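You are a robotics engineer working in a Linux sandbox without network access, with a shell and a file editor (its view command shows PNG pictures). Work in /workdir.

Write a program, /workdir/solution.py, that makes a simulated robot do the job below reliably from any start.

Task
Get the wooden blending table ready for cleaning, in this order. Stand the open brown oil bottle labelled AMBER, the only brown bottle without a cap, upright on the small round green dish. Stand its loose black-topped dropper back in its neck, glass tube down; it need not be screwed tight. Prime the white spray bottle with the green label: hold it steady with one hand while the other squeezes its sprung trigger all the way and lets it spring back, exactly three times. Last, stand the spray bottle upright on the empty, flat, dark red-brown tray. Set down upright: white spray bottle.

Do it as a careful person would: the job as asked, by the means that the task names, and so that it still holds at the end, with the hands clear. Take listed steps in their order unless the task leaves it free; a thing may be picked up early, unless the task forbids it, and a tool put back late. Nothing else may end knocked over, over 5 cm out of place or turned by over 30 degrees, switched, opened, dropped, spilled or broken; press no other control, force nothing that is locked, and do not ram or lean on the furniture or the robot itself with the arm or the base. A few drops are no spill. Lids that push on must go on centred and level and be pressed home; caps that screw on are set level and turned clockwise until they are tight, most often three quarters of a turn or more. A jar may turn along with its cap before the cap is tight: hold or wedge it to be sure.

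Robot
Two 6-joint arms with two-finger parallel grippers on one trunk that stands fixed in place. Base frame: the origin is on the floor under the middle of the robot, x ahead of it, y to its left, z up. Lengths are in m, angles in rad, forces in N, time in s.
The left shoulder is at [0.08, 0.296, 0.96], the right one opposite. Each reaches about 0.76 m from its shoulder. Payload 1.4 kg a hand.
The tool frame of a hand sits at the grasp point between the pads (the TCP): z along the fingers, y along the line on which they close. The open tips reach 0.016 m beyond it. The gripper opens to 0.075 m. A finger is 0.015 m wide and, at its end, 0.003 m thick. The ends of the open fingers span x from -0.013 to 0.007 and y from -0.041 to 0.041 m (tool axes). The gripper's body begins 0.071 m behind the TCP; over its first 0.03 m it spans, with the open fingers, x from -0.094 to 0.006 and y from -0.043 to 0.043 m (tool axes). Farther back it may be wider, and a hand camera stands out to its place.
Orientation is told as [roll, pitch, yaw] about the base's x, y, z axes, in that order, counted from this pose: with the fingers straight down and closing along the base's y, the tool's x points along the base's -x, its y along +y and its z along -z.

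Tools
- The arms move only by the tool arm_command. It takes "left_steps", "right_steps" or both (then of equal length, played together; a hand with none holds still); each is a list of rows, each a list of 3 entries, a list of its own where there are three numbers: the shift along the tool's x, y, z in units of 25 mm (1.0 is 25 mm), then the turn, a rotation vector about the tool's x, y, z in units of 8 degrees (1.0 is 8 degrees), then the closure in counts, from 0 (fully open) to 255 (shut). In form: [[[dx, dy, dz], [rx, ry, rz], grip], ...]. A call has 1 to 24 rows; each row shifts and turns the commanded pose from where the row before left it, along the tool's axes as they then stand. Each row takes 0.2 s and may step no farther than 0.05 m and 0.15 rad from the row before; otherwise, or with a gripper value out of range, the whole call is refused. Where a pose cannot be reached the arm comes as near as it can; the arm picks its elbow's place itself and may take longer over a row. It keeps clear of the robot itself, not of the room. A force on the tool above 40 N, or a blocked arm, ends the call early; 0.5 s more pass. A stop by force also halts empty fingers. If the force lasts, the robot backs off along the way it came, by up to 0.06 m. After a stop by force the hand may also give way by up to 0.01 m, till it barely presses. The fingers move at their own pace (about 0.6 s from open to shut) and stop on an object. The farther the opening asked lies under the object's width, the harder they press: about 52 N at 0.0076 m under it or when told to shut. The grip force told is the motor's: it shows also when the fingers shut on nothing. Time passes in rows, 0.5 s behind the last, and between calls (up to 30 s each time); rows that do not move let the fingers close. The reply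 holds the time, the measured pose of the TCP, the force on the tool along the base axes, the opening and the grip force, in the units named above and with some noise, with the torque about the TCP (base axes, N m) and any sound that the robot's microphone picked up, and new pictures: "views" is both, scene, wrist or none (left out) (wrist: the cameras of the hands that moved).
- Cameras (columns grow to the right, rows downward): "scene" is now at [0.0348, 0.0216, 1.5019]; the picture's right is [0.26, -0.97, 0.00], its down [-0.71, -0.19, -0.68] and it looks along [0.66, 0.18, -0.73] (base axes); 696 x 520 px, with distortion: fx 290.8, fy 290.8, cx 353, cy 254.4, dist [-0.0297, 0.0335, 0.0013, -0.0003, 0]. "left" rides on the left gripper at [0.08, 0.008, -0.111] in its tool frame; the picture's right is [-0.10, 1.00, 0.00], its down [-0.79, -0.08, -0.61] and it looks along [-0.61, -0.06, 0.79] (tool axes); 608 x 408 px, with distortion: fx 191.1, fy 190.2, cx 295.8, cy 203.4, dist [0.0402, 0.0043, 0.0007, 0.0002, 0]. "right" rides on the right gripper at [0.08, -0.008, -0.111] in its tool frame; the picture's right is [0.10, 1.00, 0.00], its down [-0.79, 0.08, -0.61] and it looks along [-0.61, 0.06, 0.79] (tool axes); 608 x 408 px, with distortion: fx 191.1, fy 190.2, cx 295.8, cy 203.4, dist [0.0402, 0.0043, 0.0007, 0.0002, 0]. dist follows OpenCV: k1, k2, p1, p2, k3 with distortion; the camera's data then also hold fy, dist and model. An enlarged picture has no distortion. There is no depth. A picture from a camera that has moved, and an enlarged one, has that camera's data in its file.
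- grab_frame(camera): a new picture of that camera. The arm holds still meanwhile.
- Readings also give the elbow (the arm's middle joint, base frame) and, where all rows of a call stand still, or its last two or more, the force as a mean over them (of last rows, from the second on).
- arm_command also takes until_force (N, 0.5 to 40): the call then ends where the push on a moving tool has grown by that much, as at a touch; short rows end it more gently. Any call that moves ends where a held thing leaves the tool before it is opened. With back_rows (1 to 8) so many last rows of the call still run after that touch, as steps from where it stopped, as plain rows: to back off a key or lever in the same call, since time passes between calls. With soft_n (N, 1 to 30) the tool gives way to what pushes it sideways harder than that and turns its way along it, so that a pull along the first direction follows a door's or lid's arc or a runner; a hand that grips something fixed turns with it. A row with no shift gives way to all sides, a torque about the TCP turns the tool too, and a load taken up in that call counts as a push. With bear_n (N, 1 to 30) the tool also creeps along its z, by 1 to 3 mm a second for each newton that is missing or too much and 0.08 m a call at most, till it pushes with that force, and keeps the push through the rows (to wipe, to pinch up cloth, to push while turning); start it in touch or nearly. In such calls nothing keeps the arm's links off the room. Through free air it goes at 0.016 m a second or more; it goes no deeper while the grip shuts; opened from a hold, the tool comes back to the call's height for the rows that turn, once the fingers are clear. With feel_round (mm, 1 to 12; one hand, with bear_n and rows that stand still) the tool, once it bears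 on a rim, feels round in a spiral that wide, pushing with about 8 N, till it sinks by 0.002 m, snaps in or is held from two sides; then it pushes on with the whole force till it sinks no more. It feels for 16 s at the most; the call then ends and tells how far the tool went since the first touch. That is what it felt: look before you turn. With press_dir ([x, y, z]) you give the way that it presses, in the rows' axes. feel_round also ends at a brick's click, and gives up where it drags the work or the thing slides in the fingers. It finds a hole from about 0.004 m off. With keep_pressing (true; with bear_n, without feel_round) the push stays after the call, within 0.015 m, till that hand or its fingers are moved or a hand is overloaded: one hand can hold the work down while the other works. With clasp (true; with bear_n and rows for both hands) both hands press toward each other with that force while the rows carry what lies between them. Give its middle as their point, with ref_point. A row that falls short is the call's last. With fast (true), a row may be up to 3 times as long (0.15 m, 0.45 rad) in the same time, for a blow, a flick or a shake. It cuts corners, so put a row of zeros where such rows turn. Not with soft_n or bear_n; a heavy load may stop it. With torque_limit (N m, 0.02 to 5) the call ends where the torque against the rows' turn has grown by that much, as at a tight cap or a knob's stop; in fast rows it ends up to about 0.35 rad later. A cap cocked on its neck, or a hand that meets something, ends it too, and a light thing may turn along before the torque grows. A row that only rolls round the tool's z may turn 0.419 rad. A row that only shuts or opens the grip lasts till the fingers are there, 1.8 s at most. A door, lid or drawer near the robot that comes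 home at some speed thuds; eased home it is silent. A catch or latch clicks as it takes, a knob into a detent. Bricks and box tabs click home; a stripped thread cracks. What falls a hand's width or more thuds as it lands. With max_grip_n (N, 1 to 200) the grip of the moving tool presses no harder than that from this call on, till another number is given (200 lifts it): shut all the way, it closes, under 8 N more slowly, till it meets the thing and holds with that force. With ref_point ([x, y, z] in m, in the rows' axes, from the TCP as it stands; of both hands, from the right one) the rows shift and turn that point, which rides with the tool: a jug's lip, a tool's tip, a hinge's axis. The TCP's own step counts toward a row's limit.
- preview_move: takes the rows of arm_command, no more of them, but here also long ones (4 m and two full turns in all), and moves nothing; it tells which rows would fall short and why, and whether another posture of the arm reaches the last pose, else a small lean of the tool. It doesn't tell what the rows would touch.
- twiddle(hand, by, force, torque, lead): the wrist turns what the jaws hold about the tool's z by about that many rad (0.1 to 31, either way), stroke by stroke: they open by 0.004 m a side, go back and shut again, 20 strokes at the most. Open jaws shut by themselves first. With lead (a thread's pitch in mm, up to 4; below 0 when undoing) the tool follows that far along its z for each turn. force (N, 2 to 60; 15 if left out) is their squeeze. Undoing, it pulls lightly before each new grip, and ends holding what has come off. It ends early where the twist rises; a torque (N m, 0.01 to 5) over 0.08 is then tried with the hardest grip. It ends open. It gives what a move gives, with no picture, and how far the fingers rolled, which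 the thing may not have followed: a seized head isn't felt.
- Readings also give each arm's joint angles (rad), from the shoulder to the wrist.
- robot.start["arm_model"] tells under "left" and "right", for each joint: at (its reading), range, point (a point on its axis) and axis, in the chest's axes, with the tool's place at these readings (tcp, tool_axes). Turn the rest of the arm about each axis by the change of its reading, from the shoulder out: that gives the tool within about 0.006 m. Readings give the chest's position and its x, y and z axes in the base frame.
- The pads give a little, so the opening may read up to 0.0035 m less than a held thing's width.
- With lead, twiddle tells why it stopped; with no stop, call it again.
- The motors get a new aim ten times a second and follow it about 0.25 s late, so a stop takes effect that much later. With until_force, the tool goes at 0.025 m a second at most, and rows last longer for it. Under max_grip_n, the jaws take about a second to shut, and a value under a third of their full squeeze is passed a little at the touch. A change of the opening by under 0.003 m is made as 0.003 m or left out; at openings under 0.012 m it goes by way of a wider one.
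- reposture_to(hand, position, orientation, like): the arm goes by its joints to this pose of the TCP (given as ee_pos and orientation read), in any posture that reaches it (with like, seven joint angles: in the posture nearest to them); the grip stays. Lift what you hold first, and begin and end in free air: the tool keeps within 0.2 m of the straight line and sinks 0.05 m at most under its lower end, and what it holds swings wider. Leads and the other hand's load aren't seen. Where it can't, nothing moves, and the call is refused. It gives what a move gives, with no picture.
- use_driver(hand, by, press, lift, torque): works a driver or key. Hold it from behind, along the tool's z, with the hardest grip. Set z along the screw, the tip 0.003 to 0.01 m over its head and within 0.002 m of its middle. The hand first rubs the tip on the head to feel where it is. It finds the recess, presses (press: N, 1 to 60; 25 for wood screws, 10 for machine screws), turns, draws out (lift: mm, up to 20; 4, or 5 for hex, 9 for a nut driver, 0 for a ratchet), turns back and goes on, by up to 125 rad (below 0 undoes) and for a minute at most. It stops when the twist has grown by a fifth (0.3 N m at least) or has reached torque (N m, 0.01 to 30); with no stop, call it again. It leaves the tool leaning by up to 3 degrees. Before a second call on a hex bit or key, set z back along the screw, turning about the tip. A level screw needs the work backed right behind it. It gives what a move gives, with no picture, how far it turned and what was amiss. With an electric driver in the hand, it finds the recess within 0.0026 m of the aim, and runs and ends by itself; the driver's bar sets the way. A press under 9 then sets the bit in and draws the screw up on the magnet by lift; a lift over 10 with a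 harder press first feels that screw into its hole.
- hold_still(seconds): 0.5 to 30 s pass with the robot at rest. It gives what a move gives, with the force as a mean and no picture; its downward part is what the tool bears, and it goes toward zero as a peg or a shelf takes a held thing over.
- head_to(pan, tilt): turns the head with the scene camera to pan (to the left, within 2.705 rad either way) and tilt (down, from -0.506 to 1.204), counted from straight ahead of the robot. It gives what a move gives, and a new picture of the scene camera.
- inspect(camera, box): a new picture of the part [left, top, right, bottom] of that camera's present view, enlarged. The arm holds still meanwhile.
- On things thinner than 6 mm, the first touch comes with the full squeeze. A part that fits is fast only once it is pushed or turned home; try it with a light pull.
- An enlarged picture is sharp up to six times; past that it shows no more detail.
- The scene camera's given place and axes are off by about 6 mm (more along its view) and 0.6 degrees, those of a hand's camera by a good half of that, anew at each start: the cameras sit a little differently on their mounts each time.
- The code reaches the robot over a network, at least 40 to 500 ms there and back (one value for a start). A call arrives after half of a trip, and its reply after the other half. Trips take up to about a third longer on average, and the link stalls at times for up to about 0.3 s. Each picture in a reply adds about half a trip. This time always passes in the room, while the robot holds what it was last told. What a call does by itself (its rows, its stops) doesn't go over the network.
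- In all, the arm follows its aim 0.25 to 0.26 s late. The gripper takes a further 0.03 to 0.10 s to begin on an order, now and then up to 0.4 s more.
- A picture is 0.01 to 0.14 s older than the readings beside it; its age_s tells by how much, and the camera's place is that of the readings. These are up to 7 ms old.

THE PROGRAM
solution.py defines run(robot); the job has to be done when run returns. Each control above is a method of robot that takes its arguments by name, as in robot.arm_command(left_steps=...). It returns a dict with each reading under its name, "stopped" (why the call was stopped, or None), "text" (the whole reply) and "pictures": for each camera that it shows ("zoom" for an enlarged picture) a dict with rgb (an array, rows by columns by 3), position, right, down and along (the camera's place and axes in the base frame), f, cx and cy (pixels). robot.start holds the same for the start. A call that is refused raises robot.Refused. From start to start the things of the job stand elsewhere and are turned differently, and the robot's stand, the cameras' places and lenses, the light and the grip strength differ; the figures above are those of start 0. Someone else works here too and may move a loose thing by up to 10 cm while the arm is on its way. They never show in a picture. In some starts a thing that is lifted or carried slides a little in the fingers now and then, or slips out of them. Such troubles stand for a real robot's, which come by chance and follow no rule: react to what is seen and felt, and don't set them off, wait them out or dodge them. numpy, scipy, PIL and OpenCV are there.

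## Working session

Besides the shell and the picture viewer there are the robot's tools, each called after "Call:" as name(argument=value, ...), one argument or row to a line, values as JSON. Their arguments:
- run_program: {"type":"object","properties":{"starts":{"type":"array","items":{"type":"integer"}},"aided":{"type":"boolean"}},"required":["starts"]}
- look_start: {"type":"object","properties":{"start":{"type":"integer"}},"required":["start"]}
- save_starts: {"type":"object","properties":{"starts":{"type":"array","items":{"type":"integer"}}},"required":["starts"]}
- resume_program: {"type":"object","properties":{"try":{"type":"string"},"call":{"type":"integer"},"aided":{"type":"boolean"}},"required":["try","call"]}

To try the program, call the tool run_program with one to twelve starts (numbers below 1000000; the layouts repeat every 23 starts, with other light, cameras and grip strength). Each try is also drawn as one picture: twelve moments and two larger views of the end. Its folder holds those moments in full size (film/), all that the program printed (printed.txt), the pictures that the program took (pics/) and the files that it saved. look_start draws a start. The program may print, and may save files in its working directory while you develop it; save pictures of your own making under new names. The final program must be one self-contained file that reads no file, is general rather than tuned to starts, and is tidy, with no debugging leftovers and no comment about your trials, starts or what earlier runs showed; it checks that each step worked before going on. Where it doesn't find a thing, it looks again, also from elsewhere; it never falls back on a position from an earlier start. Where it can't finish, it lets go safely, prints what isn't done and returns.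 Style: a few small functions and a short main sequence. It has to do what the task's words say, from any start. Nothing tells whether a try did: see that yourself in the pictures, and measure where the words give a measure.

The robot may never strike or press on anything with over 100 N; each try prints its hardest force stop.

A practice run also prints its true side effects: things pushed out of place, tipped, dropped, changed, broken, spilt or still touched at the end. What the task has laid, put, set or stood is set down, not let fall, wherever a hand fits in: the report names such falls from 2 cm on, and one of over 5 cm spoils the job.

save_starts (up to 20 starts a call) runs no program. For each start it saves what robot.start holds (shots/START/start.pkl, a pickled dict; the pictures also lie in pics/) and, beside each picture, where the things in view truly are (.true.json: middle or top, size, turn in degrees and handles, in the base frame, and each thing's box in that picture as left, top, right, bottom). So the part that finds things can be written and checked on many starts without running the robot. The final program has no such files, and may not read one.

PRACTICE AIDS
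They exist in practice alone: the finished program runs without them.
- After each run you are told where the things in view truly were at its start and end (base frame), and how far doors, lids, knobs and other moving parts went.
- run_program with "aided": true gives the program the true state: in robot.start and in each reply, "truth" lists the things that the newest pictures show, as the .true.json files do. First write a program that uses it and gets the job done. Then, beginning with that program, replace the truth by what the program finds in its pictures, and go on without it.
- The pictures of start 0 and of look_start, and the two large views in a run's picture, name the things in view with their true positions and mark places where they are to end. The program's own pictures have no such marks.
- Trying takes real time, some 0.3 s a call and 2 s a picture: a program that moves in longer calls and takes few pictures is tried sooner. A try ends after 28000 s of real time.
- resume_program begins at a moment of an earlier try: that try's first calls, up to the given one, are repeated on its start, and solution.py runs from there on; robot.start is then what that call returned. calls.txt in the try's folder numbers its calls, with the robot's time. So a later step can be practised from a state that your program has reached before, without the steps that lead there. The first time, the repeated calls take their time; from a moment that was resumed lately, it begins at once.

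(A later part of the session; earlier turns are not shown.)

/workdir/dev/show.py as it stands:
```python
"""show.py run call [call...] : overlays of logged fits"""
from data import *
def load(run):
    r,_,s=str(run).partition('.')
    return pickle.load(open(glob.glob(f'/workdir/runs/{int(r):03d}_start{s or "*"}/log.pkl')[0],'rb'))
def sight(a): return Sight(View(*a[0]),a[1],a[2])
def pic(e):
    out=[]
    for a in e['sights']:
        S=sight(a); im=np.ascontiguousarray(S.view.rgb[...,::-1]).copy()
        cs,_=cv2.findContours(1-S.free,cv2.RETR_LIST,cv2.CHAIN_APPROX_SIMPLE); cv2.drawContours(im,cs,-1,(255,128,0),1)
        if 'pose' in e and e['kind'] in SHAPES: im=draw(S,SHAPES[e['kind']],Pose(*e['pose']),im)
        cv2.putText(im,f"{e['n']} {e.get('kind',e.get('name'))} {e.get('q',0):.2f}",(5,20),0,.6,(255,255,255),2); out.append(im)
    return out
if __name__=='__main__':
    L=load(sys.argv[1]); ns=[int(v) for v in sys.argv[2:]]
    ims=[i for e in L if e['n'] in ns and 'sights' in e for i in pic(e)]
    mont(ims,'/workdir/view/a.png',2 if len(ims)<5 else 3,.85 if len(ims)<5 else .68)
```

Call:
run_program(
  starts=[5012,5013,5014,5015,5016,5017,5018,5019,5020,5021,5022,5026],
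  aided=true,
)

```text
start 5012: the program ran to its end; ended at 407 s after 340 calls; force stops 0; side effects: none; picture: runs/046_start5012/film.png
truly, at the start (base frame, m): dropper bottle middle [0.706, 0.112, 0.977], turned 135.0 degrees; card dish middle [0.394, 0.253, 0.935], turned -67.0 degrees; dropper cap middle [0.52, 0.35, 0.985], turned -90.0 degrees; trigger bottle of glass cleaner middle [0.548, 0.181, 1.065], turned 160.0 degrees; spray bottle trigger middle [0.583, 0.168, 1.155], turned to -0.0 degrees (shut 0.0, open 20.0); card tray middle [0.558, -0.221, 0.936], turned -111.0 degrees; dropper cap middle [0.662, 0.307, 1.004], turned -43.0 degrees; dropper bottle middle [0.662, 0.307, 0.977], turned -43.0 degrees; dropper cap middle [0.668, 0.356, 1.004], turned -133.0 degrees; dropper bottle middle [0.668, 0.356, 0.977], turned -133.0 degrees; dropper cap middle [0.668, 0.409, 1.004], turned 72.0 degrees; dropper bottle middle [0.668, 0.409, 0.977], turned 72.0 degrees; dropper cap middle [0.627, 0.551, 1.004], turned -126.0 degrees; dropper bottle middle [0.627, 0.551, 0.977], turned -126.0 degrees; dropper cap middle [0.723, 0.448, 1.004], turned 142.0 degrees; dropper bottle middle [0.723, 0.448, 0.977], turned 142.0 degrees
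truly, at the end (base frame, m): dropper bottle middle [0.397, 0.25, 0.981], turned 137.0 degrees; card dish middle [0.394, 0.253, 0.935], turned -67.0 degrees; dropper cap middle [0.397, 0.25, 1.01], turned -107.0 degrees; trigger bottle of glass cleaner middle [0.552, -0.225, 1.071], turned 68.0 degrees; spray bottle trigger middle [0.538, -0.258, 1.161], turned to -0.0 degrees (shut 0.0, open 20.0); card tray middle [0.558, -0.221, 0.936], turned -111.0 degrees; dropper cap middle [0.627, 0.551, 1.004], turned -126.0 degrees
truly, parts that move: spray bottle trigger turns from 0 (shut) to 20 (open) degrees: -0 at the start, -0 to 20 on the way, -0 at the end; balance power switch turns from -10 (shut) to 10 (open) degrees: -10 at the start, -10 to -10 on the way, -10 at the end
Done.

start 5013: the program ran to its end; ended at 315 s after 356 calls; force stops 0; side effects: none; picture: runs/046_start5013/film.png
truly, at the start (base frame, m): dropper bottle middle [0.697, 0.024, 0.977], turned 124.0 degrees; card dish middle [0.428, 0.092, 0.935], turned 83.0 degrees; dropper cap middle [0.57, 0.2, 0.985], turned -90.0 degrees; trigger bottle of glass cleaner middle [0.557, -0.021, 1.065], turned -171.0 degrees; card tray middle [0.477, -0.292, 0.936], turned -174.0 degrees; dropper bottle middle [0.677, 0.401, 0.977], turned -126.0 degrees; dropper cap middle [0.677, 0.401, 1.004], turned -126.0 degrees; dropper bottle middle [0.681, 0.455, 0.977], turned 167.0 degrees; dropper bottle middle [0.718, 0.259, 0.977], turned 72.0 degrees; dropper cap middle [0.681, 0.455, 1.004], turned 167.0 degrees; dropper bottle middle [0.718, 0.206, 0.977], turned -133.0 degrees; dropper cap middle [0.718, 0.259, 1.004], turned 72.0 degrees; dropper bottle middle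 [0.712, 0.157, 0.977], turned -43.0 degrees; dropper cap middle [0.718, 0.206, 1.004], turned -133.0 degrees
truly, at the end (base frame, m): dropper bottle middle [0.432, 0.091, 0.981], turned 114.0 degrees; card dish middle [0.428, 0.092, 0.935], turned 83.0 degrees; dropper cap middle [0.432, 0.091, 1.01], turned -135.0 degrees; trigger bottle of glass cleaner middle [0.476, -0.288, 1.071], turned -174.0 degrees; spray bottle trigger middle [0.513, -0.284, 1.161], turned to -0.0 degrees (shut 0.0, open 20.0); card tray middle [0.477, -0.292, 0.936], turned -174.0 degrees
truly, parts that move: spray bottle trigger turns from 0 (shut) to 20 (open) degrees: -0 at the start, -0 to 20 on the way, -0 at the end
Done.

start 5014: the program ran to its end; ended at 442 s after 321 calls; force stops 0; side effects: none; picture: runs/046_start5014/film.png
truly, at the start (base frame, m): dropper bottle middle [0.741, 0.193, 0.977], turned -72.0 degrees; card dish middle [0.442, 0.272, 0.935], turned -78.0 degrees; dropper cap middle [0.57, 0.4, 0.985], turned -90.0 degrees; trigger bottle of glass cleaner middle [0.501, 0.116, 1.065], turned -165.0 degrees; card tray middle [0.483, -0.057, 0.936], turned 99.0 degrees; dropper bottle middle [0.712, 0.357, 0.977], turned -43.0 degrees
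truly, at the end (base frame, m): dropper bottle middle [0.448, 0.272, 0.981], turned -72.0 degrees; card dish middle [0.442, 0.272, 0.935], turned -78.0 degrees; dropper cap middle [0.448, 0.272, 1.01], turned -106.0 degrees; trigger bottle of glass cleaner middle [0.477, -0.055, 1.071], turned -86.0 degrees; spray bottle trigger middle [0.474, -0.018, 1.161], turned to -0.0 degrees (shut 0.0, open 20.0); card tray middle [0.483, -0.057, 0.936], turned 99.0 degrees
truly, parts that move: spray bottle trigger turns from 0 (shut) to 20 (open) degrees: -0 at the start, -0 to 20 on the way, -0 at the end
Done.

start 5015: the program ran to its end; ended at 418 s after 390 calls; force stops 0; side effects: none; picture: runs/046_start5015/film.png
truly, at the start (base frame, m): dropper bottle middle [0.639, 0.292, 0.977], turned 92.0 degrees; card dish middle [0.507, 0.285, 0.935], turned 94.0 degrees; dropper cap middle [0.57, 0.4, 0.985], turned -90.0 degrees; trigger bottle of glass cleaner middle [0.588, 0.124, 1.065], turned -8.0 degrees; spray bottle trigger middle [0.551, 0.13, 1.155], turned to -0.0 degrees (shut 0.0, open 20.0); card tray middle [0.56, -0.098, 0.936], turned 35.0 degrees; dropper bottle middle [0.712, 0.357, 0.977], turned -43.0 degrees; dropper cap middle [0.712, 0.357, 1.004], turned -43.0 degrees; dropper bottle middle [0.718, 0.406, 0.977], turned -133.0 degrees; dropper cap middle [0.718, 0.406, 1.004], turned -133.0 degrees; dropper bottle middle [0.718, 0.459, 0.977], turned 72.0 degrees
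truly, at the end (base frame, m): dropper bottle middle [0.518, 0.283, 0.981], turned 68.0 degrees; card dish middle [0.507, 0.285, 0.935], turned 94.0 degrees; dropper cap middle [0.518, 0.283, 1.01], turned -82.0 degrees; trigger bottle of glass cleaner middle [0.549, -0.099, 1.071], turned 36.0 degrees; spray bottle trigger middle [0.519, -0.121, 1.161], turned to -0.0 degrees (shut 0.0, open 20.0); card tray middle [0.56, -0.098, 0.936], turned 35.0 degrees
truly, parts that move: spray bottle trigger turns from 0 (shut) to 20 (open) degrees: -0 at the start, -0 to 20 on the way, -0 at the end
the left arm was stopped: stopped in row 6 (left hand): the held thing left the tool; the commanded pose is now the measured one
the left hand has lost its hold
Done.

start 5016: the program ran to its end; ended at 477 s after 424 calls; force stops 0; side effects: none; picture: runs/046_start5016/film.png
truly, at the start (base frame, m): dropper bottle middle [0.593, 0.134, 0.977], turned 99.0 degrees; card dish middle [0.44, 0.108, 0.935], turned 85.0 degrees; dropper cap middle [0.57, 0.3, 0.985], turned -90.0 degrees; trigger bottle of glass cleaner middle [0.465, 0.011, 1.065], turned -11.0 degrees; spray bottle trigger middle [0.429, 0.018, 1.155], turned to -0.0 degrees (shut 0.0, open 20.0); card tray middle [0.621, -0.106, 0.936], turned 91.0 degrees; dropper bottle middle [0.712, 0.257, 0.977], turned -43.0 degrees; dropper bottle middle [0.718, 0.306, 0.977], turned -133.0 degrees; dropper bottle middle [0.718, 0.359, 0.977], turned 72.0 degrees; dropper bottle middle [0.677, 0.501, 0.977], turned -126.0 degrees; dropper cap middle [0.712, 0.257, 1.004], turned -43.0 degrees; dropper cap middle [0.718, 0.306, 1.004], turned -133.0 degrees; dropper cap middle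 [0.718, 0.359, 1.004], turned 72.0 degrees; dropper cap middle [0.677, 0.501, 1.004], turned -126.0 degrees; blotter stand middle [0.74, -0.25, 0.95], turned -90.0 degrees
truly, at the end (base frame, m): dropper bottle middle [0.443, 0.103, 0.981], turned -12.0 degrees; card dish middle [0.44, 0.108, 0.935], turned 85.0 degrees; dropper cap middle [0.443, 0.103, 1.01], turned -170.0 degrees; trigger bottle of glass cleaner middle [0.616, -0.107, 1.071], turned -87.0 degrees; spray bottle trigger middle [0.615, -0.071, 1.161], turned to -0.0 degrees (shut 0.0, open 20.0); card tray middle [0.621, -0.106, 0.936], turned 91.0 degrees
truly, parts that move: spray bottle trigger turns from 0 (shut) to 20 (open) degrees: -0 at the start, -0 to 20 on the way, -0 at the end
the left arm was stopped: stopped in row 6 (left hand): the held thing left the tool; the commanded pose is now the measured one
the left hand has lost its hold
the left arm was stopped: stopped in row 6 (left hand): the held thing left the tool; the commanded pose is now the measured one
the left hand has lost its hold
Done.

start 5017: the program ran to its end; ended at 378 s after 342 calls; force stops 0; side effects: none; picture: runs/046_start5017/film.png
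truly, at the start (base frame, m): dropper bottle middle [0.599, 0.249, 0.977], turned -165.0 degrees; card dish middle [0.517, 0.355, 0.935], turned -138.0 degrees; dropper cap middle [0.52, 0.45, 0.985], turned -90.0 degrees; trigger bottle of glass cleaner middle [0.409, 0.195, 1.065], turned 136.0 degrees; spray bottle trigger middle [0.435, 0.17, 1.155], turned to -0.0 degrees (shut 0.0, open 20.0); card tray middle [0.584, -0.074, 0.936], turned 96.0 degrees; dropper cap middle [0.662, 0.407, 1.004], turned -43.0 degrees; dropper bottle middle [0.662, 0.407, 0.977], turned -43.0 degrees; dropper cap middle [0.668, 0.456, 1.004], turned -133.0 degrees; dropper bottle middle [0.668, 0.456, 0.977], turned -133.0 degrees; dropper cap middle [0.668, 0.509, 1.004], turned 72.0 degrees; dropper bottle middle [0.668, 0.509, 0.977], turned 72.0 degrees
truly, at the end (base frame, m): dropper bottle middle [0.522, 0.354, 0.981], turned -145.0 degrees; card dish middle [0.517, 0.355, 0.935], turned -138.0 degrees; dropper cap middle [0.522, 0.354, 1.01], turned -100.0 degrees; trigger bottle of glass cleaner middle [0.583, -0.076, 1.071], turned 94.0 degrees; spray bottle trigger middle [0.586, -0.113, 1.161], turned to -0.0 degrees (shut 0.0, open 20.0); card tray middle [0.584, -0.074, 0.936], turned 95.0 degrees
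truly, parts that move: spray bottle trigger turns from 0 (shut) to 20 (open) degrees: -0 at the start, -0 to 20 on the way, -0 at the end; balance power switch turns from -10 (shut) to 10 (open) degrees: -10 at the start, -10 to -10 on the way, -10 at the end
Done.

start 5018: the program ran to its end; ended at 334 s after 366 calls; force stops 0; side effects: none; picture: runs/046_start5018/film.png
truly, at the start (base frame, m): dropper bottle middle [0.683, 0.208, 0.977], turned -175.0 degrees; card dish middle [0.451, 0.244, 0.935], turned 49.0 degrees; dropper cap middle [0.57, 0.45, 0.985], turned -90.0 degrees; trigger bottle of glass cleaner middle [0.583, 0.142, 1.065], turned 7.0 degrees; spray bottle trigger middle [0.546, 0.137, 1.155], turned to -0.0 degrees (shut 0.0, open 20.0); card tray middle [0.521, -0.023, 0.936], turned -65.0 degrees; dropper bottle middle [0.712, 0.407, 0.977], turned -43.0 degrees; dropper cap middle [0.712, 0.407, 1.004], turned -43.0 degrees; dropper bottle middle [0.718, 0.456, 0.977], turned -133.0 degrees
truly, at the end (base frame, m): dropper bottle middle [0.447, 0.251, 0.981], turned -177.0 degrees; card dish middle [0.451, 0.245, 0.935], turned 49.0 degrees; dropper cap middle [0.447, 0.251, 1.01], turned -127.0 degrees; trigger bottle of glass cleaner middle [0.516, -0.019, 1.071], turned -61.0 degrees; spray bottle trigger middle [0.498, 0.013, 1.161], turned to -0.0 degrees (shut 0.0, open 20.0); card tray middle [0.521, -0.023, 0.936], turned -65.0 degrees
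truly, parts that move: spray bottle trigger turns from 0 (shut) to 20 (open) degrees: -0 at the start, -0 to 20 on the way, -0 at the end
the left hand did not get to the bottle
Done.

start 5019: the program ran to its end; ended at 361 s after 406 calls; force stops 0; side effects: none; picture: runs/046_start5019/film.png
truly, at the start (base frame, m): dropper bottle middle [0.686, 0.277, 0.977], turned -20.0 degrees; card dish middle [0.566, 0.356, 0.935], turned 63.0 degrees; dropper cap middle [0.57, 0.45, 0.985], turned -90.0 degrees; trigger bottle of glass cleaner middle [0.488, 0.178, 1.065], turned 176.0 degrees; spray bottle trigger middle [0.525, 0.175, 1.155], turned to -0.0 degrees (shut 0.0, open 20.0); card tray middle [0.616, -0.089, 0.936], turned -107.0 degrees; dropper bottle middle [0.712, 0.407, 0.977], turned -43.0 degrees; dropper cap middle [0.712, 0.407, 1.004], turned -43.0 degrees; dropper bottle middle [0.718, 0.456, 0.977], turned -133.0 degrees
truly, at the end (base frame, m): dropper bottle middle [0.574, 0.356, 0.981], turned -15.0 degrees; card dish middle [0.566, 0.356, 0.935], turned 64.0 degrees; dropper cap middle [0.574, 0.356, 1.01], turned -100.0 degrees; trigger bottle of glass cleaner middle [0.609, -0.095, 1.071], turned 80.0 degrees; spray bottle trigger middle [0.602, -0.131, 1.161], turned to -0.0 degrees (shut 0.0, open 20.0); card tray middle [0.616, -0.089, 0.936], turned -108.0 degrees
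truly, parts that move: spray bottle trigger turns from 0 (shut) to 20 (open) degrees: -0 at the start, -0 to 20 on the way, -0 at the end; balance power switch turns from -10 (shut) to 10 (open) degrees: -10 at the start, -10 to -10 on the way, -10 at the end
the tube missed the neck
Done.

start 5020: the program ran to its end; ended at 246 s after 271 calls; force stops 0; side effects: none; picture: runs/046_start5020/film.png
truly, at the start (base frame, m): dropper bottle middle [0.618, 0.122, 0.977], turned 52.0 degrees; card dish middle [0.511, 0.182, 0.935], turned 8.0 degrees; dropper cap middle [0.57, 0.3, 0.985], turned -90.0 degrees; trigger bottle of glass cleaner middle [0.464, 0.016, 1.065], turned 35.0 degrees; spray bottle trigger middle [0.434, -0.005, 1.155], turned to -0.0 degrees (shut 0.0, open 20.0); card tray middle [0.544, -0.254, 0.936], turned -139.0 degrees; dropper bottle middle [0.712, 0.257, 0.977], turned -43.0 degrees; dropper bottle middle [0.718, 0.306, 0.977], turned -133.0 degrees; dropper bottle middle [0.718, 0.359, 0.977], turned 72.0 degrees; dropper bottle middle [0.677, 0.501, 0.977], turned -126.0 degrees; dropper cap middle [0.712, 0.257, 1.004], turned -43.0 degrees; dropper cap middle [0.718, 0.306, 1.004], turned -133.0 degrees; dropper cap middle [0.718, 0.359, 1.004], turned 72.0 degrees; dropper cap middle [0.677, 0.501, 1.004], turned -126.0 degrees; blotter stand middle [0.74, -0.25, 0.95], turned -90.0 degrees
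truly, at the end (base frame, m): dropper bottle middle [0.511, 0.18, 0.981], turned 75.0 degrees; card dish middle [0.511, 0.182, 0.935], turned 8.0 degrees; dropper cap middle [0.511, 0.18, 1.01], turned -90.0 degrees; trigger bottle of glass cleaner middle [0.533, -0.251, 1.071], turned 43.0 degrees; spray bottle trigger middle [0.506, -0.276, 1.161], turned to -0.0 degrees (shut 0.0, open 20.0); card tray middle [0.544, -0.254, 0.936], turned -139.0 degrees
truly, parts that move: spray bottle trigger turns from 0 (shut) to 20 (open) degrees: -0 at the start, -0 to 20 on the way, -0 at the end
Done.

start 5021: the program ran to its end; ended at 358 s after 393 calls; force stops 0; side effects: none; picture: runs/046_start5021/film.png
truly, at the start (base frame, m): dropper bottle middle [0.661, 0.189, 0.977], turned 40.0 degrees; card dish middle [0.518, 0.297, 0.935], turned -33.0 degrees; dropper cap middle [0.57, 0.4, 0.985], turned -90.0 degrees; trigger bottle of glass cleaner middle [0.462, 0.143, 1.065], turned -134.0 degrees; spray bottle trigger middle [0.487, 0.169, 1.155], turned to -0.0 degrees (shut 0.0, open 20.0); card tray middle [0.544, -0.174, 0.936], turned -124.0 degrees; dropper bottle middle [0.712, 0.357, 0.977], turned -43.0 degrees; dropper cap middle [0.712, 0.357, 1.004], turned -43.0 degrees; dropper bottle middle [0.718, 0.406, 0.977], turned -133.0 degrees; dropper cap middle [0.718, 0.406, 1.004], turned -133.0 degrees; dropper bottle middle [0.718, 0.459, 0.977], turned 72.0 degrees
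truly, at the end (base frame, m): dropper bottle middle [0.519, 0.298, 0.981], turned 51.0 degrees; card dish middle [0.518, 0.297, 0.935], turned -33.0 degrees; dropper cap middle [0.519, 0.298, 1.01], turned -80.0 degrees; trigger bottle of glass cleaner middle [0.542, -0.169, 1.071], turned -123.0 degrees; spray bottle trigger middle [0.562, -0.139, 1.161], turned to -0.0 degrees (shut 0.0, open 20.0); card tray middle [0.544, -0.174, 0.936], turned -124.0 degrees
truly, parts that move: spray bottle trigger turns from 0 (shut) to 20 (open) degrees: -0 at the start, -0 to 20 on the way, -0 at the end; balance power switch turns from -10 (shut) to 10 (open) degrees: -10 at the start, -10 to -10 on the way, -10 at the end
the right hand has lost its hold
the right hand has lost its hold
Done.

start 5022: the program ran to its end; ended at 331 s after 339 calls; force stops 0; side effects: none; picture: runs/046_start5022/film.png
truly, at the start (base frame, m): dropper bottle middle [0.694, -0.048, 0.977], turned -124.0 degrees; card dish middle [0.503, 0.049, 0.935], turned 104.0 degrees; dropper cap middle [0.57, 0.2, 0.985], turned -90.0 degrees; trigger bottle of glass cleaner middle [0.482, -0.095, 1.065], turned 168.0 degrees; card tray middle [0.497, -0.347, 0.936], turned 113.0 degrees; dropper bottle middle [0.677, 0.401, 0.977], turned -126.0 degrees; dropper cap middle [0.677, 0.401, 1.004], turned -126.0 degrees; dropper bottle middle [0.681, 0.455, 0.977], turned 167.0 degrees; dropper bottle middle [0.718, 0.259, 0.977], turned 72.0 degrees; dropper cap middle [0.681, 0.455, 1.004], turned 167.0 degrees; dropper bottle middle [0.718, 0.206, 0.977], turned -133.0 degrees; dropper cap middle [0.718, 0.259, 1.004], turned 72.0 degrees; dropper bottle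 middle [0.712, 0.157, 0.977], turned -43.0 degrees; dropper cap middle [0.718, 0.206, 1.004], turned -133.0 degrees
truly, at the end (base frame, m): dropper bottle middle [0.486, 0.052, 0.981], turned -128.0 degrees; card dish middle [0.479, 0.059, 0.935], turned 106.0 degrees; dropper cap middle [0.486, 0.052, 1.01], turned -131.0 degrees; trigger bottle of glass cleaner middle [0.496, -0.347, 1.071], turned 111.0 degrees; spray bottle trigger middle [0.509, -0.381, 1.161], turned to -0.0 degrees (shut 0.0, open 20.0); card tray middle [0.497, -0.347, 0.936], turned 113.0 degrees
truly, parts that move: spray bottle trigger turns from 0 (shut) to 20 (open) degrees: -0 at the start, -0 to 20 on the way, -0 at the end
the dish has been moved
Done.

start 5026: the program ran to its end; ended at 275 s after 281 calls; force stops 0; side effects: none; picture: runs/046_start5026/film.png
truly, at the start (base frame, m): dropper bottle middle [0.707, 0.025, 0.977], turned 87.0 degrees; card dish middle [0.426, 0.075, 0.935], turned 79.0 degrees; dropper cap middle [0.57, 0.2, 0.985], turned -90.0 degrees; trigger bottle of glass cleaner middle [0.483, -0.069, 1.065], turned -105.0 degrees; spray bottle trigger middle [0.492, -0.033, 1.155], turned to -0.0 degrees (shut 0.0, open 20.0); card tray middle [0.529, -0.234, 0.936], turned -84.0 degrees; dropper bottle middle [0.677, 0.401, 0.977], turned -126.0 degrees; dropper cap middle [0.677, 0.401, 1.004], turned -126.0 degrees; dropper bottle middle [0.681, 0.455, 0.977], turned 167.0 degrees; dropper bottle middle [0.718, 0.259, 0.977], turned 72.0 degrees; dropper cap middle [0.681, 0.455, 1.004], turned 167.0 degrees; dropper bottle middle [0.718, 0.206, 0.977], turned -133.0 degrees; dropper cap middle [0.718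, 0.259, 1.004], turned 72.0 degrees; dropper bottle middle [0.712, 0.157, 0.977], turned -43.0 degrees; dropper cap middle [0.718, 0.206, 1.004], turned -133.0 degrees; blotter stand middle [0.74, -0.35, 0.95], turned -90.0 degrees
truly, at the end (base frame, m): dropper bottle middle [0.428, 0.072, 0.981], turned 76.0 degrees; card dish middle [0.426, 0.075, 0.935], turned 79.0 degrees; dropper cap middle [0.428, 0.072, 1.01], turned -141.0 degrees; trigger bottle of glass cleaner middle [0.525, -0.232, 1.071], turned -83.0 degrees; spray bottle trigger middle [0.521, -0.195, 1.161], turned to -0.0 degrees (shut 0.0, open 20.0); card tray middle [0.529, -0.234, 0.936], turned -84.0 degrees
truly, parts that move: spray bottle trigger turns from 0 (shut) to 20 (open) degrees: -0 at the start, -0 to 20 on the way, -0 at the end
Done.
```

```bash
cd /workdir && ls dev src && wc -l src/*
```

```text
dev:
_lib.py
arm0.py
base.py
big.py
build.sh
c2.py
c3.py
c4.py
calib.py
cm.py
col.py
d1.py
d2.py
data.py
dbg.py
dbg2.py
e.py
e1.py
e2.py
e3.py
e4.py
e5.py
e6.py
e7.py
e8.py
e9.py
ed.py
f1.py
f2.py
f3.py
f4.py
f5.py
f6.py
f7.py
g1.py
g2.py
g3.py
g4.py
g5.py
g6.py
h1.py
hook.py
joints.py
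kick.py
lay0.pkl
lay1.pkl
lay10.pkl
lay11.pkl
lay12.pkl
lay13.pkl
lay14.pkl
lay15.pkl
lay16.pkl
lay17.pkl
lay18.pkl
lay19.pkl
lay2.pkl
lay20.pkl
lay21.pkl
lay22.pkl
lay3.pkl
lay4.pkl
lay5.pkl
lay6.pkl
lay7.pkl
lay8.pkl
lay9.pkl
ln.py
ln2.py
manh.py
mkrep.py
mont.py
ms.py
mv.py
np.py
offc.py
only2.py
p.sh
p58.py
pl.py
pl2.py
pl3.py
prof.py
q1.py
qs.py
rect.py
redo.py
rel.py
req.py
res.py
sh2.py
show.py
sim.py
slid.py
sol_021.py
sol_032.py
sp1.py
sp2.py
sp3.py
sp4.py
src_027
src_031
src_032
src_039
src_041
src_043
st.py
t1.py
t2.py
t3.py
t4.py
t5.py
tb.py
tb2.py
tb3.py
tb4.py
tl.py
tl2.py
tl3.py
tl4.py
topple.py
tr.py
v1.py
v2.py
v3.py
v4.py
v5.py
v6.py
v7.py
v8.py
w1.py
w2.py
w3.py
z1.py
z2.py

src:
10_head.py
20_view.py
30_shapes.py
40_fit.py
45_find.py
50_arm.py
60_plan.py
65_bench.py
70_moves.py
80_main.py
   78 src/10_head.py
  103 src/20_view.py
   59 src/30_shapes.py
  145 src/40_fit.py
   79 src/45_find.py
  152 src/50_arm.py
  186 src/60_plan.py
  184 src/65_bench.py
  275 src/70_moves.py
  324 src/80_main.py
 1585 total
```

```bash
cd /workdir && cat dev/build.sh dev/p.sh dev/tr.py; ls runs | tail -5
```

```text
#!/bin/bash
# build.sh [extra files]: solution.py = src + extras
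cd /workdir; cat src/*.py "$@" > solution.py; python -m py_compile solution.py && wc -l solution.py
#!/bin/bash
# p.sh RUN [pattern]: key lines of a run's logs
D='PLAN|SETBACK|COLLAR|unseen \[.[a-z]|Error|TEXT [^c]'
for d in /workdir/runs/$(printf %03d $1)_*; do echo "== $d"; grep -E "${2:-$D}" $(ls $d/log.txt $d/printed.txt 2>/dev/null | head -1) | cut -c1-170; done
"""tr.py RUN.S kind: changes of the true pose"""
from show import *
L=load(sys.argv[1]); last=None
for e in L:
    T=e.get('truth',{}).get(sys.argv[2])
    if T:
        t=min(T,key=lambda t:t['centre'][0]+abs(t['centre'][2]-1)*0) if last is None else min(T,key=lambda t:np.linalg.norm(np.array(t['centre'])-last[:3]))
        v=np.r_[t['centre'],t['yaw']/1000,t['tilt']/1000]
        if last is None or np.abs(v-last).max()>.002: print(e['n'],v[:3],t['yaw'],t['tilt']); last=v
046_start5019
046_start5020
046_start5021
046_start5022
046_start5026
```

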